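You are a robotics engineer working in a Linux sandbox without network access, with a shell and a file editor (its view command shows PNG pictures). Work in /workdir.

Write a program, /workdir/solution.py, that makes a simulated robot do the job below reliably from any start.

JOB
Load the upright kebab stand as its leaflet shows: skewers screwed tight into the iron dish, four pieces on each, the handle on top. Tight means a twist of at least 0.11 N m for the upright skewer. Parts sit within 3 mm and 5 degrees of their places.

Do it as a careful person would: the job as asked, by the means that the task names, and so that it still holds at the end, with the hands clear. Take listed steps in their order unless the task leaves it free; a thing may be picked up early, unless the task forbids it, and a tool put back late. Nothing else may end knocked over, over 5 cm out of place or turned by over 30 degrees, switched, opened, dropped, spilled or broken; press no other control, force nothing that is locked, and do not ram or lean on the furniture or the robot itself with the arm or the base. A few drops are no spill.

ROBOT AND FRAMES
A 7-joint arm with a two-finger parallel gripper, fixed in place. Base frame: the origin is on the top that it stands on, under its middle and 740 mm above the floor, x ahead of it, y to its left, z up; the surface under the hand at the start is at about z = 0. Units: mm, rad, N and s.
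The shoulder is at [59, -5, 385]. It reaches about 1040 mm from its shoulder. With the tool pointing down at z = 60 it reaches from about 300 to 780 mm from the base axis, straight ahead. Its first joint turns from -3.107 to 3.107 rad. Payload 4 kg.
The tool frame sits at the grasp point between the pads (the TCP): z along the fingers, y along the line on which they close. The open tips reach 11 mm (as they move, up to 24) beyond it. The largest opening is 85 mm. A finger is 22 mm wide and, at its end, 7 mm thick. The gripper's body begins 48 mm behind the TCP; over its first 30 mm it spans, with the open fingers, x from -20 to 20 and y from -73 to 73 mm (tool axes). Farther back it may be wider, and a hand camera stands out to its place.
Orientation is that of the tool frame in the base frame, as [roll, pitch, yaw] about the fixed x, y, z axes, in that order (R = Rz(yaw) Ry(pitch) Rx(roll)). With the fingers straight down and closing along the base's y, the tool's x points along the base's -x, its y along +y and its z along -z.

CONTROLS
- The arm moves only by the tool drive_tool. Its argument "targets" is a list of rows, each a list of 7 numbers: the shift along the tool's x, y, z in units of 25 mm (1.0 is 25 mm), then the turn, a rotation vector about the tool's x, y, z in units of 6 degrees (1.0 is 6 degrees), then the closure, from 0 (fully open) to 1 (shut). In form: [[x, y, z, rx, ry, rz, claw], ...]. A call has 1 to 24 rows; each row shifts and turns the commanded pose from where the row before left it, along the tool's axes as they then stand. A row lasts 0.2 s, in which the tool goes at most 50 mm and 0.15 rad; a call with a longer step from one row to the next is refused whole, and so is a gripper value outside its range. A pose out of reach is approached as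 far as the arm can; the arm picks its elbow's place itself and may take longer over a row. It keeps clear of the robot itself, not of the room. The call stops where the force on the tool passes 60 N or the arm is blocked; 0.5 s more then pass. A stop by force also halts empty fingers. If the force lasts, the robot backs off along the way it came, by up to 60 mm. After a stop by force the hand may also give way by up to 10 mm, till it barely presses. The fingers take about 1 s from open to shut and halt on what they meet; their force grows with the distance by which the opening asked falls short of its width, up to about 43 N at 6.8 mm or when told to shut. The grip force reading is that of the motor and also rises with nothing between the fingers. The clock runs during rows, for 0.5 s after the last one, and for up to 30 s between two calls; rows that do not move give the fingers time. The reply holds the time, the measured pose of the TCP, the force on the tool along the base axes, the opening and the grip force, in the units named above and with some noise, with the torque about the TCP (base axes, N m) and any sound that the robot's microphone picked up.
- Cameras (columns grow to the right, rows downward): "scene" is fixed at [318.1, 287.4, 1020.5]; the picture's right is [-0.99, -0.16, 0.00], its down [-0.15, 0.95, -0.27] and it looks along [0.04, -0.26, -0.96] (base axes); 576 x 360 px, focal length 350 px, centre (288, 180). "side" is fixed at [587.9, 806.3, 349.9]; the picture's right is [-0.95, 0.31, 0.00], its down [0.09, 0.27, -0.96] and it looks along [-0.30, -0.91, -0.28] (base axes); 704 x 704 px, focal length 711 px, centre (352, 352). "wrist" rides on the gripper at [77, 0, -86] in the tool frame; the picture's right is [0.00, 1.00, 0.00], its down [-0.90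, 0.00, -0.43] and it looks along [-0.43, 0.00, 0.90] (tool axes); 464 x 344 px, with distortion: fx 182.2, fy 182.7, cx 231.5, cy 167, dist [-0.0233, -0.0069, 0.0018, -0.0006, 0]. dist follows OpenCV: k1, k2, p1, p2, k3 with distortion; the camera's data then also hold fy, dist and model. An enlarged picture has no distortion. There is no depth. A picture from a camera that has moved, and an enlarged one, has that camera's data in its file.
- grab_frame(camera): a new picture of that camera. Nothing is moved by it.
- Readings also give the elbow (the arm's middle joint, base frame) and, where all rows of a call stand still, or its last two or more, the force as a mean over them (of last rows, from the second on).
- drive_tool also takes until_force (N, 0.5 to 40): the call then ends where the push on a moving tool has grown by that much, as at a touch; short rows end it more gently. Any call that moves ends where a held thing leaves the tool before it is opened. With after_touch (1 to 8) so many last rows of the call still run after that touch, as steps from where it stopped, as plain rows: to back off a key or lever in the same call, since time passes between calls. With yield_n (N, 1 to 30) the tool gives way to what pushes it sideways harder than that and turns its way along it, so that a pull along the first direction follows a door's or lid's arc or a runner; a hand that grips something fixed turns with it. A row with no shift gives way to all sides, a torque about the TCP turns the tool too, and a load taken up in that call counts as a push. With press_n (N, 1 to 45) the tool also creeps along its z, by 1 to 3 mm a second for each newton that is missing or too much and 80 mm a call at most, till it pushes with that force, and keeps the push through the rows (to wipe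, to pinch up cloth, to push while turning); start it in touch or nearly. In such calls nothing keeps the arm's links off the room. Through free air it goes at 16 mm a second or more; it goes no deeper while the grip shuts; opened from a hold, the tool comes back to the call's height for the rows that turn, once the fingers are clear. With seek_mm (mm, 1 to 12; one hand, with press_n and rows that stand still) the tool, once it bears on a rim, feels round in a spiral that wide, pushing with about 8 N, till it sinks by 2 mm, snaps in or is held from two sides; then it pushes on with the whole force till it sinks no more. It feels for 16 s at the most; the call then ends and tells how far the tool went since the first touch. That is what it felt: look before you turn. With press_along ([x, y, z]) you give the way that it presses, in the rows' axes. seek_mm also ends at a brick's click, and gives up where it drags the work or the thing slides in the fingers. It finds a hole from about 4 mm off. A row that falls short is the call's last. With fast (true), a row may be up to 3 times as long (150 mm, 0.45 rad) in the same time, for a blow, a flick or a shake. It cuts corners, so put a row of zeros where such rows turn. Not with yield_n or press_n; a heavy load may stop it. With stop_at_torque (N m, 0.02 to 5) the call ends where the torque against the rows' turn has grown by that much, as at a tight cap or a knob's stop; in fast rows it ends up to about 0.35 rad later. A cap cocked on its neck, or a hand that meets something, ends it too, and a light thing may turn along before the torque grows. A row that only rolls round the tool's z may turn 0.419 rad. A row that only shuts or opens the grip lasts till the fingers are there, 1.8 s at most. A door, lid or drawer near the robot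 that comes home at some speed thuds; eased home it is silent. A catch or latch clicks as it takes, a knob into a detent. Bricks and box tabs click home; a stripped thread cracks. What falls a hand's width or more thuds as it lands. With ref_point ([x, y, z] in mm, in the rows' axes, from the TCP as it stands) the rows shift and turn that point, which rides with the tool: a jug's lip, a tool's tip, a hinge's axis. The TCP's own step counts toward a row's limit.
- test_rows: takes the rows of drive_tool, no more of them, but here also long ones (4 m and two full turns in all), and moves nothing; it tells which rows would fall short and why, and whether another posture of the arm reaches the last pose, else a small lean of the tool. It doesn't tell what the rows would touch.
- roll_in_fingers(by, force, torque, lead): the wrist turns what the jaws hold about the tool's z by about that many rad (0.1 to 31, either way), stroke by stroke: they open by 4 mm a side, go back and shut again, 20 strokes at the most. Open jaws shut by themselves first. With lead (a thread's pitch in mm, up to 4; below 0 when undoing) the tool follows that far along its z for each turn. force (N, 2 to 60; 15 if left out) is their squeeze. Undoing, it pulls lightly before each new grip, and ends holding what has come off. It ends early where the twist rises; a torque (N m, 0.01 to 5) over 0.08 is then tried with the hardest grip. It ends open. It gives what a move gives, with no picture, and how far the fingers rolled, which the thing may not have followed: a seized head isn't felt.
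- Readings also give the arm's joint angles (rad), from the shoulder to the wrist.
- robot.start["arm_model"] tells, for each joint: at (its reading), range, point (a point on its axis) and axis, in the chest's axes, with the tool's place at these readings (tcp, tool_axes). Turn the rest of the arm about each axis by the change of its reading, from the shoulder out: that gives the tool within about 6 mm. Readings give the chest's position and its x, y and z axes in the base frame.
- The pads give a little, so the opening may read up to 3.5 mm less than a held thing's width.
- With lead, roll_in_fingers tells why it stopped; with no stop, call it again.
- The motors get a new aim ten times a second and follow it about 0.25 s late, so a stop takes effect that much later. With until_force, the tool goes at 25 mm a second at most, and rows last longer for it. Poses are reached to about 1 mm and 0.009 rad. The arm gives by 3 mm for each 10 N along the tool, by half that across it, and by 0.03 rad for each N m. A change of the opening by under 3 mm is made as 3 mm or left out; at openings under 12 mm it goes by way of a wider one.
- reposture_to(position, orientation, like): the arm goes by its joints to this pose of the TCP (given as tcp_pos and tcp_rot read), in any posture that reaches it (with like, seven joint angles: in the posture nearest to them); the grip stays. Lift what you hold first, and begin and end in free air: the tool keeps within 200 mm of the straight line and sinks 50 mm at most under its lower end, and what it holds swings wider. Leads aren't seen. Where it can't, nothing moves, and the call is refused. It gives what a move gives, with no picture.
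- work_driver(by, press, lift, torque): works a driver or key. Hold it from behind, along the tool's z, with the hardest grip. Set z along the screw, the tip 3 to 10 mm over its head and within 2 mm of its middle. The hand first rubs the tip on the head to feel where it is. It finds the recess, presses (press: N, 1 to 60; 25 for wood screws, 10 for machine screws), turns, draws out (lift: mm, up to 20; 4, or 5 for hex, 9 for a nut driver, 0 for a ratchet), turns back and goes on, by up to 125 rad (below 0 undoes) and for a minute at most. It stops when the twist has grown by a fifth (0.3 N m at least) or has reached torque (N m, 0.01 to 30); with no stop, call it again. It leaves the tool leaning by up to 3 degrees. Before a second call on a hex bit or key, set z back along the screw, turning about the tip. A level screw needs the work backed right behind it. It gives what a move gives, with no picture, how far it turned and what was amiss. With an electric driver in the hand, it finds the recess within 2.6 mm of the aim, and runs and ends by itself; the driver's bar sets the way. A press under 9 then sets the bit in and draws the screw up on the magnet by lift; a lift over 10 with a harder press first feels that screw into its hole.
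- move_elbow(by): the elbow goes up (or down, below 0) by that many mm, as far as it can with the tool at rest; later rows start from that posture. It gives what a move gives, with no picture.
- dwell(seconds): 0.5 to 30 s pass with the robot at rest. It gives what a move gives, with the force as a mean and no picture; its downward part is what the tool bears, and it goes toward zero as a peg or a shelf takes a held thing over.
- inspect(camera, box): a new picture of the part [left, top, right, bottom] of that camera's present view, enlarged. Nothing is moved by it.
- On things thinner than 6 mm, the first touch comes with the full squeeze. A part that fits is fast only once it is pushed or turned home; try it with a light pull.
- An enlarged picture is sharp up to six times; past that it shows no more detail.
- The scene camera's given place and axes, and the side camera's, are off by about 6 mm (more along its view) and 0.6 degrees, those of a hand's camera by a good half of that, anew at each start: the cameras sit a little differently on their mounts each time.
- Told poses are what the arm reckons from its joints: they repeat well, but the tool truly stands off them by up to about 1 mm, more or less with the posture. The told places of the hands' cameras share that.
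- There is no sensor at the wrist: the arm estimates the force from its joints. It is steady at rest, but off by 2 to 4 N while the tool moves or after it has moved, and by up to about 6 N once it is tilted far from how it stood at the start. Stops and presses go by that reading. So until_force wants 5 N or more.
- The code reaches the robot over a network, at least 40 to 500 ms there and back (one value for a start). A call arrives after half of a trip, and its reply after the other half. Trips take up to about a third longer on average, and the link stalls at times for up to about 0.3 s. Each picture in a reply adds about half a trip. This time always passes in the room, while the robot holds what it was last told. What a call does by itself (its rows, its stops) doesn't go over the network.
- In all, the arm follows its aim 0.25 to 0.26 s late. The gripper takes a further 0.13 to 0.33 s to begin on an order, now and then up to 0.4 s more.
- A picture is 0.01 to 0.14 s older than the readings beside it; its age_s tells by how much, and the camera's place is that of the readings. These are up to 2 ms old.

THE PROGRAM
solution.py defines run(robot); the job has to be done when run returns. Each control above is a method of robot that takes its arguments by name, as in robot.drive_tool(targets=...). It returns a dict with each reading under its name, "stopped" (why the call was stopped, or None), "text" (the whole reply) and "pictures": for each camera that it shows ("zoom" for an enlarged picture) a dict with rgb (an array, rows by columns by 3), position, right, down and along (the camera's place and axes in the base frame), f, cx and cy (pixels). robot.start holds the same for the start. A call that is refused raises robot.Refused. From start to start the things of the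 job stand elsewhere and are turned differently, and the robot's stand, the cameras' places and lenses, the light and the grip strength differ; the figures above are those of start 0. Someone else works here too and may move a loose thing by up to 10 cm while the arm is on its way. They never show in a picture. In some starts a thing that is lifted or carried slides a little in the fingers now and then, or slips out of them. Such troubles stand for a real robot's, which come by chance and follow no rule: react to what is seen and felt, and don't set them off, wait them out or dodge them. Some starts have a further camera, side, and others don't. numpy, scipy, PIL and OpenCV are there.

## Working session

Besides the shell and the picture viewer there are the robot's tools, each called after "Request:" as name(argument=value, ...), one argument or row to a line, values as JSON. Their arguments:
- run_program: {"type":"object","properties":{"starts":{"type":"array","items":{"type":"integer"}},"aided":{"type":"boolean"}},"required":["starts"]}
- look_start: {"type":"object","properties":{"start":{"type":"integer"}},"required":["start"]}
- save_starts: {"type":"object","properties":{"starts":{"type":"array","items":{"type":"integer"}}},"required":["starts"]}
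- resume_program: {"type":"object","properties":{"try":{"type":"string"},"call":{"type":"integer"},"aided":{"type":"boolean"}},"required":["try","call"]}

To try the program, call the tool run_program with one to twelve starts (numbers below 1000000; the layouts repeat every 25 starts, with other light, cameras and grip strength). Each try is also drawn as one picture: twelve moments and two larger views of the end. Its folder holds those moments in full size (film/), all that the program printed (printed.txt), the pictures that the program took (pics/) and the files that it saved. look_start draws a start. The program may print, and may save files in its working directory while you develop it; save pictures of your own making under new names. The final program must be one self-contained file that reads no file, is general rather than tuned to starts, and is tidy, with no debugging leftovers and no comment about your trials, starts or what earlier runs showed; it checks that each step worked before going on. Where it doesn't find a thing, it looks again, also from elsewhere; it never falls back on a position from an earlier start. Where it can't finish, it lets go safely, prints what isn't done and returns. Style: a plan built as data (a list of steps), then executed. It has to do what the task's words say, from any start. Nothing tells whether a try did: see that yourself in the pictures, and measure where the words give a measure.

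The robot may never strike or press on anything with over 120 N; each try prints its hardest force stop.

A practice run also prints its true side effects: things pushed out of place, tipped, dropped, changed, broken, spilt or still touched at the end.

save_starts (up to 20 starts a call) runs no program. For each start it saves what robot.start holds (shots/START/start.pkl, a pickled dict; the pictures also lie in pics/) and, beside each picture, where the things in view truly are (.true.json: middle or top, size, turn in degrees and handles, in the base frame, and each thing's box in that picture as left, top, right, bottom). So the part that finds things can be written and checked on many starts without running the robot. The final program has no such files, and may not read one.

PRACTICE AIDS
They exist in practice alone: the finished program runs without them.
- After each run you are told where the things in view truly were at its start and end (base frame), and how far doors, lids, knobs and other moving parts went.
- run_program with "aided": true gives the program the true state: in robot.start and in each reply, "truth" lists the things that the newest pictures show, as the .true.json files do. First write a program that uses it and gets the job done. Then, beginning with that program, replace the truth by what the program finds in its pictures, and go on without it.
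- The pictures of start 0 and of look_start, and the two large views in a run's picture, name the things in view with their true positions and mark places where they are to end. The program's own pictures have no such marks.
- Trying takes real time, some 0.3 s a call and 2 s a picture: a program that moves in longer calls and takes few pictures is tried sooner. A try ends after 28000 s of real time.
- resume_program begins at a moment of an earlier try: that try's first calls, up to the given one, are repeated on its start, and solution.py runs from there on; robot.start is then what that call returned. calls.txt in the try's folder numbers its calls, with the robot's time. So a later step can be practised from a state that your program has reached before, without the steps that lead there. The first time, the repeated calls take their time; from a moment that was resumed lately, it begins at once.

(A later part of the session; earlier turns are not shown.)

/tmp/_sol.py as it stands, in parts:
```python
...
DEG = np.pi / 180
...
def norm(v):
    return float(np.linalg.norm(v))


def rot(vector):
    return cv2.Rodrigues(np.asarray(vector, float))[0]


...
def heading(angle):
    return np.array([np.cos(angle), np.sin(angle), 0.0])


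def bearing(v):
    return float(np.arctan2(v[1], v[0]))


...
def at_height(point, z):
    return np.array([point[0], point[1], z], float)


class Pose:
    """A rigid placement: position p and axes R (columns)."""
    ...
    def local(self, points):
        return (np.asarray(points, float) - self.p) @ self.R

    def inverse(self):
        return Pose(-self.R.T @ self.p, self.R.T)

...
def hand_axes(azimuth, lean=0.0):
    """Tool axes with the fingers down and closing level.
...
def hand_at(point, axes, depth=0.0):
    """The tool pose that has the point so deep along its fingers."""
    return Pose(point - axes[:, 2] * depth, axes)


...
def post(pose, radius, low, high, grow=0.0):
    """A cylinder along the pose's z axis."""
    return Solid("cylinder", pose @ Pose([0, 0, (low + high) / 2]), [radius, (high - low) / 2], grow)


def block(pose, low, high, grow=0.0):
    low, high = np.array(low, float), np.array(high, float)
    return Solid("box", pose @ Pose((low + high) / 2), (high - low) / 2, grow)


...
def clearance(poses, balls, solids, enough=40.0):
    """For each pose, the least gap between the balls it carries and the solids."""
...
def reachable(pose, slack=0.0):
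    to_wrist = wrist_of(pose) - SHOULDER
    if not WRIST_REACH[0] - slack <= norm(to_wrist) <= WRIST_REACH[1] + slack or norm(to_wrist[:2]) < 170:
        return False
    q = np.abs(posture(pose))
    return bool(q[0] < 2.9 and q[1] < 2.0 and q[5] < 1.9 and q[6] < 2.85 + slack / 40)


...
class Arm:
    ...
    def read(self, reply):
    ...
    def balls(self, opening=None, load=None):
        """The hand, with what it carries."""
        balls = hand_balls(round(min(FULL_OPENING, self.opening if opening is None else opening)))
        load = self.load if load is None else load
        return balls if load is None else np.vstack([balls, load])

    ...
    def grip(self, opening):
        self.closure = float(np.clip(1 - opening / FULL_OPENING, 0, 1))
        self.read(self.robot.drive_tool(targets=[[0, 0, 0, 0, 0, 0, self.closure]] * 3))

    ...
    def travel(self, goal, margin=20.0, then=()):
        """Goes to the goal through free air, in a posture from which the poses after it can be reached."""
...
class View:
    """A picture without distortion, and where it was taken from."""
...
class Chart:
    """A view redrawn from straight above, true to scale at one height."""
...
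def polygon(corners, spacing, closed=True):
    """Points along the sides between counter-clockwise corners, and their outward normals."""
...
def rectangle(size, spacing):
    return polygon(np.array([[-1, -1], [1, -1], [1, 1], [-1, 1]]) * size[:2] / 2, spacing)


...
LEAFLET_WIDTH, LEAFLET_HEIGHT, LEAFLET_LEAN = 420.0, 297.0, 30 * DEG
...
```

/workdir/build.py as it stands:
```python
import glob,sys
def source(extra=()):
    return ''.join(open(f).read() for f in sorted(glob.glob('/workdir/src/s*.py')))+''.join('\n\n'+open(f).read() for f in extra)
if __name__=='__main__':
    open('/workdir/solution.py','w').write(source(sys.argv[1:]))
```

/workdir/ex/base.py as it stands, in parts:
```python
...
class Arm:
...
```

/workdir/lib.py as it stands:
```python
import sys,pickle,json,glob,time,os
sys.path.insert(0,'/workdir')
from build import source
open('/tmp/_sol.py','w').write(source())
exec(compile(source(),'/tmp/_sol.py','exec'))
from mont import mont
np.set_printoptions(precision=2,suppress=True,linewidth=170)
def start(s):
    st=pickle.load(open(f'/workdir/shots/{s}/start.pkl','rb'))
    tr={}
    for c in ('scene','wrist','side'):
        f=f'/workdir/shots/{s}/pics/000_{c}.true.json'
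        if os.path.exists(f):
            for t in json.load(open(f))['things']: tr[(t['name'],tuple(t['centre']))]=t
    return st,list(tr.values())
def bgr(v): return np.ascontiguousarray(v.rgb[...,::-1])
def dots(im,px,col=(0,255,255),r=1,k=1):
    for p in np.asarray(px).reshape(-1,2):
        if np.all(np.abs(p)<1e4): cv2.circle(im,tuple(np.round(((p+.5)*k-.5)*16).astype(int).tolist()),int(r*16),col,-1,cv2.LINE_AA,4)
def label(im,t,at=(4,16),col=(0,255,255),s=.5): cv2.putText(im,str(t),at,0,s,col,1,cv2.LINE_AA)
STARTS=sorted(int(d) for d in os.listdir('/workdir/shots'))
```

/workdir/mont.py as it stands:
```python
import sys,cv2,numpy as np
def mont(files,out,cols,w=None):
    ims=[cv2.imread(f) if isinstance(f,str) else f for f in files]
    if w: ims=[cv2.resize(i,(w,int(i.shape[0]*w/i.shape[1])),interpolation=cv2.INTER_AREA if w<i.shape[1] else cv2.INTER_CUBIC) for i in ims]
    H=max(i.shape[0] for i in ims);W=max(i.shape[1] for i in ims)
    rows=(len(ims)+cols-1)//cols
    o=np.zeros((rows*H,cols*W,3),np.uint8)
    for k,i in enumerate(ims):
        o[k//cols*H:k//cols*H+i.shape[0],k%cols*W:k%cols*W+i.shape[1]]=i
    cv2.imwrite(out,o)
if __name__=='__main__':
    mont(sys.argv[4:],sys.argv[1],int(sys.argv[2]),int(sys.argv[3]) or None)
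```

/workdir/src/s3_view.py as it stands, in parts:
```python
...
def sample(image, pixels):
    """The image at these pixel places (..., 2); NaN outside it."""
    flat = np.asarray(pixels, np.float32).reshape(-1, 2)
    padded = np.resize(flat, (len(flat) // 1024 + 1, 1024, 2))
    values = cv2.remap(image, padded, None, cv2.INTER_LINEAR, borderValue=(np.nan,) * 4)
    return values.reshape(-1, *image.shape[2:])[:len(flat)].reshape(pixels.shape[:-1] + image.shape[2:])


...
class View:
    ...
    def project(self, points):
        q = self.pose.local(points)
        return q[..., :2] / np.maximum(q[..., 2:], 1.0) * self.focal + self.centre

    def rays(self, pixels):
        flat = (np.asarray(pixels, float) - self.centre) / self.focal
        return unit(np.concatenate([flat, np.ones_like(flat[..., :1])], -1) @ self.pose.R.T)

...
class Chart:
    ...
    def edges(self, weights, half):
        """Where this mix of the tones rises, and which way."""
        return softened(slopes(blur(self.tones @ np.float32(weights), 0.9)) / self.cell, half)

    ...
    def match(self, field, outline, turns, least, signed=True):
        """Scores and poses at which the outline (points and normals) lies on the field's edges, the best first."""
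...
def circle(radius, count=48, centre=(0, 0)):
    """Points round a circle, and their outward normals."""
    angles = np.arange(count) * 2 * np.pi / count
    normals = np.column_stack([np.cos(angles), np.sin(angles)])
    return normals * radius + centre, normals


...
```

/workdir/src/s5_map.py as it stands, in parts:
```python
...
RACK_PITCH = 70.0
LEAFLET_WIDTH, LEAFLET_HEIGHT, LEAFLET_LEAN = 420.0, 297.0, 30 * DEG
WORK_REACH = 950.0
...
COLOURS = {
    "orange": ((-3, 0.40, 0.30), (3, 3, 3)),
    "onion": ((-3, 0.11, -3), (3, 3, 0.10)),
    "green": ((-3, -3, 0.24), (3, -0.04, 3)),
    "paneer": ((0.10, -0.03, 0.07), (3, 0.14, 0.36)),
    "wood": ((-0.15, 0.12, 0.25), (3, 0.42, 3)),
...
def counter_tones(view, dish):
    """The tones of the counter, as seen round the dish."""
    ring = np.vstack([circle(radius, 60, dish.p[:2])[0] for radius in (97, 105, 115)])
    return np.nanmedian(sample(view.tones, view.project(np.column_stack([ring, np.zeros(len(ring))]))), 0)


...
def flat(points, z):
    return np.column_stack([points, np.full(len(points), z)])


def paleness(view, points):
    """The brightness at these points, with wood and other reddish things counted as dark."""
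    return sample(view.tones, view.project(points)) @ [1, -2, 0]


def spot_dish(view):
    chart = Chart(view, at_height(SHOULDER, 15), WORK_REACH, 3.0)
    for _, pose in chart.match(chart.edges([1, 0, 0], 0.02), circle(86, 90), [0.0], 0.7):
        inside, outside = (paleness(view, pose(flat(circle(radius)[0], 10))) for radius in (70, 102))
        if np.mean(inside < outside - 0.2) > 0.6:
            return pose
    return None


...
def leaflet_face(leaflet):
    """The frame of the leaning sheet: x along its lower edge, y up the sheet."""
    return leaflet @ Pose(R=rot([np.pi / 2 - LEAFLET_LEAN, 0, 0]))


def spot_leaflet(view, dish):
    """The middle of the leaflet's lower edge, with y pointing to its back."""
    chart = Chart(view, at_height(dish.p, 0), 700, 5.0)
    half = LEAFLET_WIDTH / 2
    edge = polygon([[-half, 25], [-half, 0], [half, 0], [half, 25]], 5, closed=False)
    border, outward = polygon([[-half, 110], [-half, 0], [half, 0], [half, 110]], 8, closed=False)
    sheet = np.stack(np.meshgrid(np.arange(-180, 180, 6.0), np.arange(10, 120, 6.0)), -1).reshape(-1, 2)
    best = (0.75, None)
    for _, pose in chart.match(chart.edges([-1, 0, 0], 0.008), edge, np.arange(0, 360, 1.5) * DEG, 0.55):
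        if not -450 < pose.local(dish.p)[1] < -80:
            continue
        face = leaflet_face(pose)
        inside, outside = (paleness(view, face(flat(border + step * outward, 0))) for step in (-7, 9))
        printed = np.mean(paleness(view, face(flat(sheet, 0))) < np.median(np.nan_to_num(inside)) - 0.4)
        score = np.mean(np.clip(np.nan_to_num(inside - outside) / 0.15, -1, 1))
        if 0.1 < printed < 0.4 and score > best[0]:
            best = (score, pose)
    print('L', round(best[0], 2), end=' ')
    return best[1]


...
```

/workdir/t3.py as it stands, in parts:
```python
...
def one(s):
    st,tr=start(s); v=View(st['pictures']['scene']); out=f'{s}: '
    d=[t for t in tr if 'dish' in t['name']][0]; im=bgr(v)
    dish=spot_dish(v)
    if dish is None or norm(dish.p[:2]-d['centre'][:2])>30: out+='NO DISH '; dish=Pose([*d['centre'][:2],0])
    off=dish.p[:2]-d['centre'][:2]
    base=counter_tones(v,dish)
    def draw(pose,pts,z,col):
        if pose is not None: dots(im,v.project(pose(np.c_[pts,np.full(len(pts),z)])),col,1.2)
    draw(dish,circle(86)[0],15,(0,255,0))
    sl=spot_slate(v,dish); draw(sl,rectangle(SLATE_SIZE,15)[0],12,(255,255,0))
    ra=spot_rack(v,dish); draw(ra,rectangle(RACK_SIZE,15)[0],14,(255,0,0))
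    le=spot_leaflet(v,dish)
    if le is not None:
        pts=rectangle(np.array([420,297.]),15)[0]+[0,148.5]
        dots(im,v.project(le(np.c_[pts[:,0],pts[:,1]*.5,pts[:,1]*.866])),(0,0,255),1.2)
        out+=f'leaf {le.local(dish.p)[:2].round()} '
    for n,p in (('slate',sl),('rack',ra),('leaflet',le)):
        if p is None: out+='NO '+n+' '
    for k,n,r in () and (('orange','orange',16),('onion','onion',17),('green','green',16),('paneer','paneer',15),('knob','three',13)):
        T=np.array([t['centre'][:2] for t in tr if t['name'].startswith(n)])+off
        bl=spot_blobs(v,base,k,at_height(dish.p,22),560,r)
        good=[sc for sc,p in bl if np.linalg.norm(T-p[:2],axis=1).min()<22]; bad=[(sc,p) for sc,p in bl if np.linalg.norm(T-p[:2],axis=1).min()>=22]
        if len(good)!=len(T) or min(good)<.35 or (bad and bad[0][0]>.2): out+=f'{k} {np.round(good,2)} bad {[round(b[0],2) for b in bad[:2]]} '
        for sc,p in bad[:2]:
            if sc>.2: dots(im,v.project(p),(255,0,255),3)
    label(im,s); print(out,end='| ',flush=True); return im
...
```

View /workdir/v/a.png

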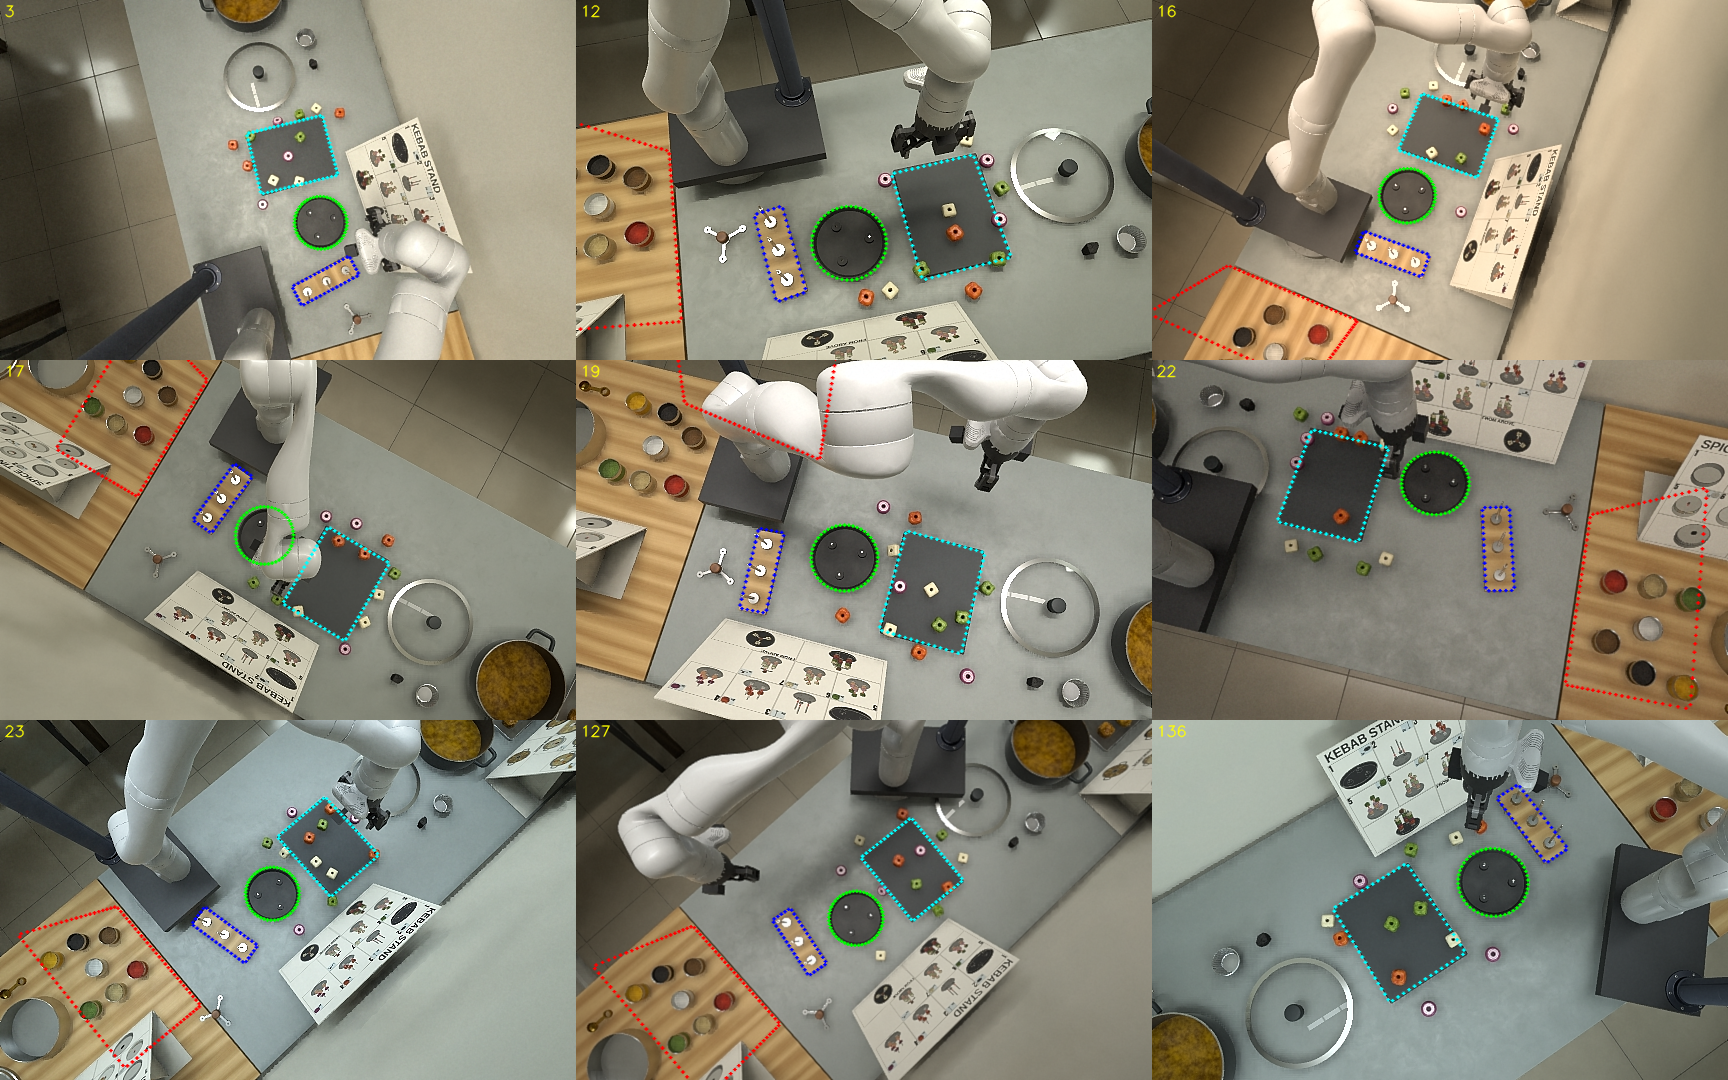

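```bash
cd /workdir && python3 - <<'E'
p='src/s5_map.py'; s=open(p).read()
s=s.replace('''def paleness(view, points):
    """The brightness at these points, with wood and other reddish things counted as dark."""
    return sample(view.tones, view.project(points)) @ [1, -2, 0]


''','')
s=s.replace("(paleness(view, pose(flat(circle(radius)[0], 10))) for","(view.at(pose(flat(circle(radius)[0], 10)))[:, 0] for")
s=s.replace("sample(view.tones, view.project(np.column_stack([ring, np.zeros(len(ring))])))","view.at(flat(ring, 0))")
a=s.index("    best = (0.75, None)"); b=s.index("    print('L'")
s=s[:a]+'''    base, paper = counter_tones(view, dish), np.array([1.0, 0.0, 1.5])
    best = (0.8, None)
    for _, pose in chart.match(chart.edges(-paper, 0.008), edge, np.arange(0, 360, 1.5) * DEG, 0.55):
        face = leaflet_face(pose)
        inside, outside = (view.at(face(flat(border + step * outward, 0))) - base for step in (-7, 9))
        usual = np.median(np.nan_to_num(inside), 0)
        printed = np.mean(view.at(face(flat(sheet, 0)))[:, 0] < base[0] + usual[0] - 0.4)
        score = np.mean(np.clip(np.nan_to_num((inside - outside) @ paper) / 0.15, -1, 1))
        if -450 < pose.local(dish.p)[1] < -80 and usual[1] < 0.12 and 0.08 < printed < 0.4 and score > best[0]:
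            best = (score, pose)
'''+s[b:]
open(p,'w').write(s)
p='src/s3_view.py'; s=open(p).read()
s=s.replace('''    def rays(self''','''    def at(self, points):
        return sample(self.tones, self.project(points))

    def rays(self''')
open(p,'w').write(s)
E
time OMP_NUM_THREADS=1 python3 t3.py | tr '|' '\n' | awk '{ if ($2<0.9 || /NO/ || /-[34][0-9][0-9]/) print }'
```

```text
 L 0.8 12: NO leaflet 
 L 0.8 3: NO leaflet 
 L 0.8 14: NO rack NO leaflet 
 L 0.8 16: NO leaflet 
 L 0.8 17: NO DISH NO leaflet 
 L 0.8 8: NO DISH NO rack NO leaflet 
 L 0.84 102: leaf [   2. -198.] 
 L 0.85 19: leaf [ -40. -220.] 
 L 0.8 21: NO slate NO leaflet 
 L 0.8 22: NO leaflet 
 L 1.0 107: leaf [ -10. -230.] NO slate 
 L 0.8 24: leaf [ -21. -220.] 
 L 0.8 110: NO DISH NO leaflet 
 L 0.88 101: leaf [ -18. -124.] 
 L 0.97 122: leaf [ -87. -127.] NO rack 
 L 0.8 113: NO leaflet 
 L 0.8 114: NO DISH NO leaflet 
 L 0.89 115: leaf [ -34. -204.] 
 L 0.8 118: NO rack NO leaflet 
 L 0.99 129: NO DISH leaf [ -10. -215.] 
 L 0.84 139: leaf [   5. -205.] 
 L 0.8 133: NO leaflet 
 L 0.83 135: leaf [ -10. -235.] 
 L 0.8 136: NO leaflet 
 
real	1m33.042s
user	2m45.162s
sys	0m0.945s
```

```bash
cd /workdir && cat > t4.py <<'E'
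from lib import *
ims=[]
for s in (12,16,17,133,110,24):
    st,tr=start(s); view=View(st['pictures']['scene']); d=[t for t in tr if 'dish' in t['name']][0]; dish=Pose([*d['centre'][:2],0])
    chart = Chart(view, at_height(dish.p, 0), 700, 5.0)
    half = LEAFLET_WIDTH / 2
    edge = polygon([[-half, 25], [-half, 0], [half, 0], [half, 25]], 5, closed=False)
    border, outward = polygon([[-half, 110], [-half, 0], [half, 0], [half, 110]], 8, closed=False)
    sheet = np.stack(np.meshgrid(np.arange(-180, 180, 6.0), np.arange(10, 120, 6.0)), -1).reshape(-1, 2)
    base, paper = counter_tones(view, dish), np.array([1.0, 0.0, 1.5]); L=[]
    for m, pose in chart.match(chart.edges(-paper, 0.008), edge, np.arange(0, 360, 1.5) * DEG, 0.4):
        face = leaflet_face(pose)
        inside, outside = (view.at(face(flat(border + step * outward, 0))) - base for step in (-7, 9))
        usual = np.median(np.nan_to_num(inside), 0)
        printed = np.mean(view.at(face(flat(sheet, 0)))[:, 0] < base[0] + usual[0] - 0.4)
        score = np.mean(np.clip(np.nan_to_num((inside - outside) @ paper) / 0.15, -1, 1))
        q=pose.local(dish.p)
        if -300<q[1]<-100 and abs(q[0])<120 and usual[1]<.12: L.append((round(score,2),round(m,2),round(printed,2),q[:2].round(),usual,pose))
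    L.sort(key=lambda x:-x[0]); print(s,L[0][:5])
    im=cv2.resize(bgr(view),None,fx=2,fy=2,interpolation=cv2.INTER_CUBIC); f=leaflet_face(L[0][5])
    dots(im,view.project(f(flat(rectangle(np.array([420,297.]),12)[0]+[0,148.5],0))),(0,0,255),1.2,2)
    c=(view.project(f([0,100,0]))*2).astype(int); c=np.clip(c,[250,200],[902,520]); ims.append(im[c[1]-200:c[1]+200,c[0]-250:c[0]+250])
mont(ims,'v/a.png',3)
E
python3 t4.py
```

```text
12 (np.float64(0.8), 0.53, np.float64(0.22), array([  15., -184.]), array([0.4 , 0.03, 0.02], dtype=float32))
16 (np.float64(0.98), 0.72, np.float64(0.2), array([ -11., -225.]), array([0.29, 0.02, 0.02], dtype=float32))
17 (np.float64(0.74), 0.74, np.float64(0.22), array([  85., -195.]), array([0.27, 0.02, 0.04], dtype=float32))
133 (np.float64(0.77), 0.74, np.float64(0.17), array([ -26., -183.]), array([0.31, 0.02, 0.02], dtype=float32))
110 (np.float64(0.78), 0.56, np.float64(0.16), array([  10., -245.]), array([0.15, 0.02, 0.03], dtype=float32))
24 (np.float64(0.8), 0.69, np.float64(0.2), array([ -11., -225.]), array([0.41, 0.03, 0.04], dtype=float32))
```

View /workdir/v/a.png

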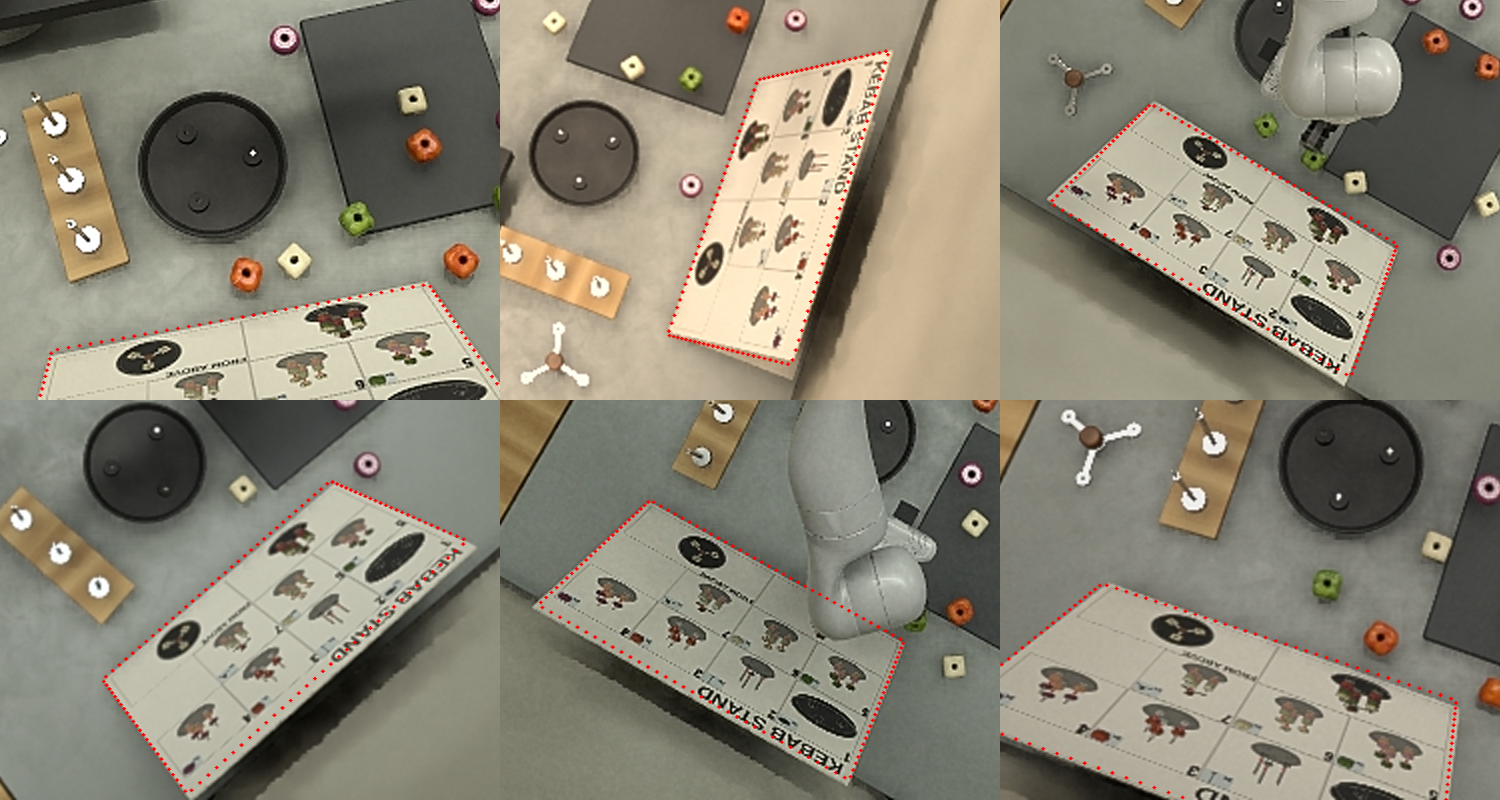

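```bash
cd /workdir && python3 - <<'E'
p='src/s5_map.py'; s=open(p).read()
s=s.replace("for step in (-7, 9))","for step in (-13, 12))").replace("    print('L', round(best[0], 2), end=' ')\n","").replace("1.5) * DEG, 0.55):","1.5) * DEG, 0.5):").replace("best = (0.8, None)","best = (0.75, None)")
open(p,'w').write(s)
E
cat > t4.py <<'E'
from lib import *
tot=0;n=0;leans=np.arange(26,42,1.);Hs=np.arange(270,330,3.)
for s in STARTS[:36]:
    st,tr=start(s); view=View(st['pictures']['scene']); d=[t for t in tr if 'dish' in t['name']][0]; dish=Pose([*d['centre'][:2],0])
    le=spot_leaflet(view,dish)
    if le is None: print(s,end=' '); continue
    S=np.zeros((len(leans),len(Hs)))
    for i,l in enumerate(leans):
        f=le@Pose(R=rot([np.pi/2-l*DEG,0,0]))
        for j,H in enumerate(Hs):
            b,o=polygon([[210,150],[210,H],[-210,H],[-210,150]],8,closed=False)
            a,c=(view.at(f(flat(b+k*o,0)))[:,0] for k in (-2.5,2.5))
            S[i,j]=np.mean(np.clip(np.nan_to_num(a-c)/.15,-1,1))
    tot=tot+S;n+=1
i,j=np.unravel_index(tot.argmax(),tot.shape); print(n,leans[i],Hs[j],tot.max()/n); print((tot.max(1)/n).round(2),Hs[tot.argmax(1)])
E
python3 t4.py
```

```text
3 8 14 22 32 30.0 306.0 0.3708169619785622
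[0.15 0.2  0.24 0.3  0.37 0.37 0.31 0.21 0.15 0.09 0.1  0.09 0.08 0.06 0.07 0.05] [315. 321. 318. 309. 306. 303. 300. 297. 294. 294. 279. 270. 270. 273. 270. 270.]
```

```bash
cd /workdir && sed -i 's/LEAFLET_WIDTH, LEAFLET_HEIGHT, LEAFLET_LEAN = 420.0, 297.0, 30 \* DEG/LEAFLET_WIDTH, LEAFLET_HEIGHT, LEAFLET_LEAN = 420.0, 305.0, 30.5 * DEG/' src/s5_map.py && cat >> src/s3_view.py <<'E'


class Cameras:
    """Takes the pictures. `mount` is how the hand camera truly sits against its told place."""

    def __init__(self, robot, arm):
        self.robot, self.arm = robot, arm
        self.lens = robot.start["pictures"]["wrist"]
        self.on_hand = arm.pose.inverse() @ View(self.lens).told
        self.mount = Pose()

    def scene(self):
        return View(self.robot.grab_frame(camera="scene")["pictures"]["scene"])

    def wide(self):
        height, width = self.lens["rgb"].shape[:2]
        return self.enlarged([0, 0, width, height])

    def close(self, points, margin):
        """A picture from the hand that shows these points with a margin in millimetres."""
        q = (self.arm.pose @ self.on_hand @ self.mount).local(np.atleast_2d(points))
        pixels = q[:, :2] / q[:, 2:] * self.lens["f"] + [self.lens["cx"], self.lens["cy"]]
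        spread = margin * self.lens["f"] * np.linalg.norm(q, axis=1, keepdims=True) / q[:, 2:] ** 2
        low, high = (pixels - spread).min(0), (pixels + spread).max(0)
        full = np.array(self.lens["rgb"].shape[1::-1])
        size = full * np.clip(((high - low) / full).max(), 1 / 6, 1)
        corner = np.clip((low + high - size) / 2, 0, full - size)
        return self.enlarged(np.round([*corner, *(corner + size)]).astype(int).tolist())

    def enlarged(self, box):
        view = View(self.robot.inspect(camera="wrist", box=box)["pictures"]["zoom"], self.mount)
        view.hand = self.arm.pose
        return view
E
cat > ex/c1.py <<'E'
import pickle
def run(robot):
    tr=list(robot.start['truth']); solids=list(ROBOT_SOLIDS)+[block(Pose(),[-2000,-2000,-100],[2000,2000,0])]
    arm=Arm(robot,lambda:solids); cam=Cameras(robot,arm); log=[]
    def keep(tag,v,truth=None):
        log.append(dict(tag=tag,truth=truth,pic=dict(rgb=v.rgb,position=v.told.p,right=v.told.R[:,0],down=v.told.R[:,1],along=v.told.R[:,2],f=v.focal,cx=v.centre[0]+.5,cy=v.centre[1]+.5),p=arm.pose.p,R=arm.pose.R,w=arm.opening,q=arm.joints)); return v
    b=bearing(arm.pose.p-SHOULDER); le=None
    d=[t for t in tr if 'dish' in t['name']][0]; dish=Pose([*d['centre'][:2],0])
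    try:
        for db in (0,50,-50):
            a=b+db*DEG
            arm.travel(Pose(at_height(SHOULDER,380)+heading(a)*400,hand_axes(a,-15*DEG)))
            for v in (keep('vantage',cam.wide()),keep('scene',cam.scene())):
                le=le or spot_leaflet(v,dish)
            r=robot.grab_frame(camera='scene')['truth']
            tr+= [t for t in r if not any(t['centre']==u['centre'] for u in tr)]
        print('leaflet',le.local(dish.p))
        solids+=[block(leaflet_face(le),[-210,0,-150],[210,305,0],15),block(le,[-2000,185,0],[2000,400,2000],15)]
        for t in tr:
            if 'skewer' in t['name']: solids.append(post(Pose([*t['centre'][:2],0]),80,0,146))
            else: solids.append(post(Pose([*t['centre'][:2],0]),t['size'][0]*.6,0,t['foot_top_z'][1]))
        def look(point,depth,twist):
            out=bearing(point-SHOULDER)
            for extra in (0,25,50,90,130):
              for lean in (0,10,-10,20,-20,30,-30,40,-40):
                pose=hand_at(point,rot(heading(out+np.pi/2)*lean*DEG)@hand_axes(out+twist*DEG),depth+extra)
                if reachable(pose) and clearance([pose],arm.balls(),solids)[0]>8:
                    try: arm.travel(pose); return True
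                    except Trouble as e: print('trouble',e,point,twist,lean); return False
            print('no view',point,twist)
        for depth,tw in ((110,-135),(110,-45),(110,45),(110,135),(240,135),(240,-45)):
            if look(dish.p+[0,0,15],depth,tw): keep('dish',cam.close(dish.p+[0,0,15],98),d)
        for w in (7,30):
            arm.grip(w); keep('fingers',cam.close(arm.pose([0,0,5]),30))
        arm.grip(85)
        for t in tr:
            c=np.array(t['centre'],float)
            if 'skewer' in t['name']:
                for tw in (-45,45):
                    if look(c,110,tw):
                        keep('skewer',cam.close([c-[0,0,60],c+[0,0,60]],20),t); keep('nut',cam.close(c-[0,0,58],20),t); keep('tip',cam.close(c+[0,0,52],20),t)
            elif 'handle' in t['name']:
                for tw in (-45,45):
                    if look(c,80,tw): keep('handle',cam.close(c,68),t)
        sg=1
        for t in sorted(tr,key=lambda t:bearing(np.array(t['centre'])-SHOULDER)):
            c=np.array(t['centre'],float)
            if t['name'].split()[0] in COLOURS:
                for k,tw in enumerate((-120,0,120)[::sg]):
                    if look(c,65,tw):
                        if k==0: keep('near',cam.wide(),t)
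                        keep('piece',cam.close(c,36),t)
                sg=-sg
    finally:
        pickle.dump(dict(log=log,truth=tr,leaflet=le and (le.p,le.R),start={k:v for k,v in robot.start.items()}),open('data.pkl','wb'))
        print('t',arm.reply['t'],len(log))
E
python3 build.py ex/c1.py && python3 -c "import solution"
```

```text
(no output)
```

Request:
run_program(
  starts=[0],
  aided=true,
)

```text
start 0: the program ran to its end; ended at 262 s after 195 calls; force stops 0; side effects: none; picture: runs/013_start0/film.png
truly, at the start (base frame, mm): iron drip dish middle [342.0, -119.0, 14.0], turned -46.0 degrees; orange tikka cube middle [520.0, 161.0, 26.0], turned -168.0 degrees; orange tikka cube middle [490.0, 43.0, 26.0], turned -87.0 degrees; orange tikka cube middle [384.0, 185.0, 18.0], turned -115.0 degrees; onion chunk middle [462.0, 290.0, 9.0], turned -140.0 degrees; onion chunk middle [370.0, 53.0, 9.0], turned 140.0 degrees; onion chunk middle [570.0, -52.0, 15.0], turned -29.0 degrees; green tikka cube middle [618.0, 172.0, 16.0], turned 133.0 degrees; green tikka cube middle [653.0, 135.0, 14.0], turned -146.0 degrees; green tikka cube middle [314.0, 91.0, 14.0], turned -62.0 degrees; paneer cube middle [518.0, 262.0, 13.0], turned 170.0 degrees; paneer cube middle [654.0, -26.0, 10.0], turned -23.0 degrees; paneer cube middle [410.0, -18.0, 10.0], turned 52.0 degrees; three-armed handle middle [109.0, -331.0, 16.0], turned 135.0 degrees; upright skewer middle [140.0, -145.0, 80.0], turned -155.0 degrees; upright skewer middle [170.0, -208.0, 80.0], turned -155.0 degrees
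truly, at the end (base frame, mm): iron drip dish middle [342.0, -119.0, 14.0], turned -46.0 degrees; orange tikka cube middle [520.0, 161.0, 26.0], turned -168.0 degrees; orange tikka cube middle [490.0, 43.0, 26.0], turned -87.0 degrees; orange tikka cube middle [384.0, 185.0, 18.0], turned -115.0 degrees; onion chunk middle [462.0, 290.0, 9.0], turned -140.0 degrees; onion chunk middle [370.0, 53.0, 9.0], turned 140.0 degrees; onion chunk middle [570.0, -52.0, 15.0], turned -29.0 degrees; green tikka cube middle [618.0, 172.0, 16.0], turned 133.0 degrees; green tikka cube middle [653.0, 135.0, 14.0], turned -146.0 degrees; green tikka cube middle [314.0, 91.0, 14.0], turned -62.0 degrees; paneer cube middle [518.0, 262.0, 13.0], turned 170.0 degrees; paneer cube middle [654.0, -26.0, 10.0], turned -23.0 degrees; paneer cube middle [410.0, -18.0, 10.0], turned 52.0 degrees; three-armed handle middle [109.0, -331.0, 16.0], turned 135.0 degrees; upright skewer middle [140.0, -145.0, 80.0], turned -155.0 degrees; upright skewer middle [170.0, -208.0, 80.0], turned -155.0 degrees
leaflet [ -14.39749612 -144.62956857    0.        ]
t 262.0 76
```

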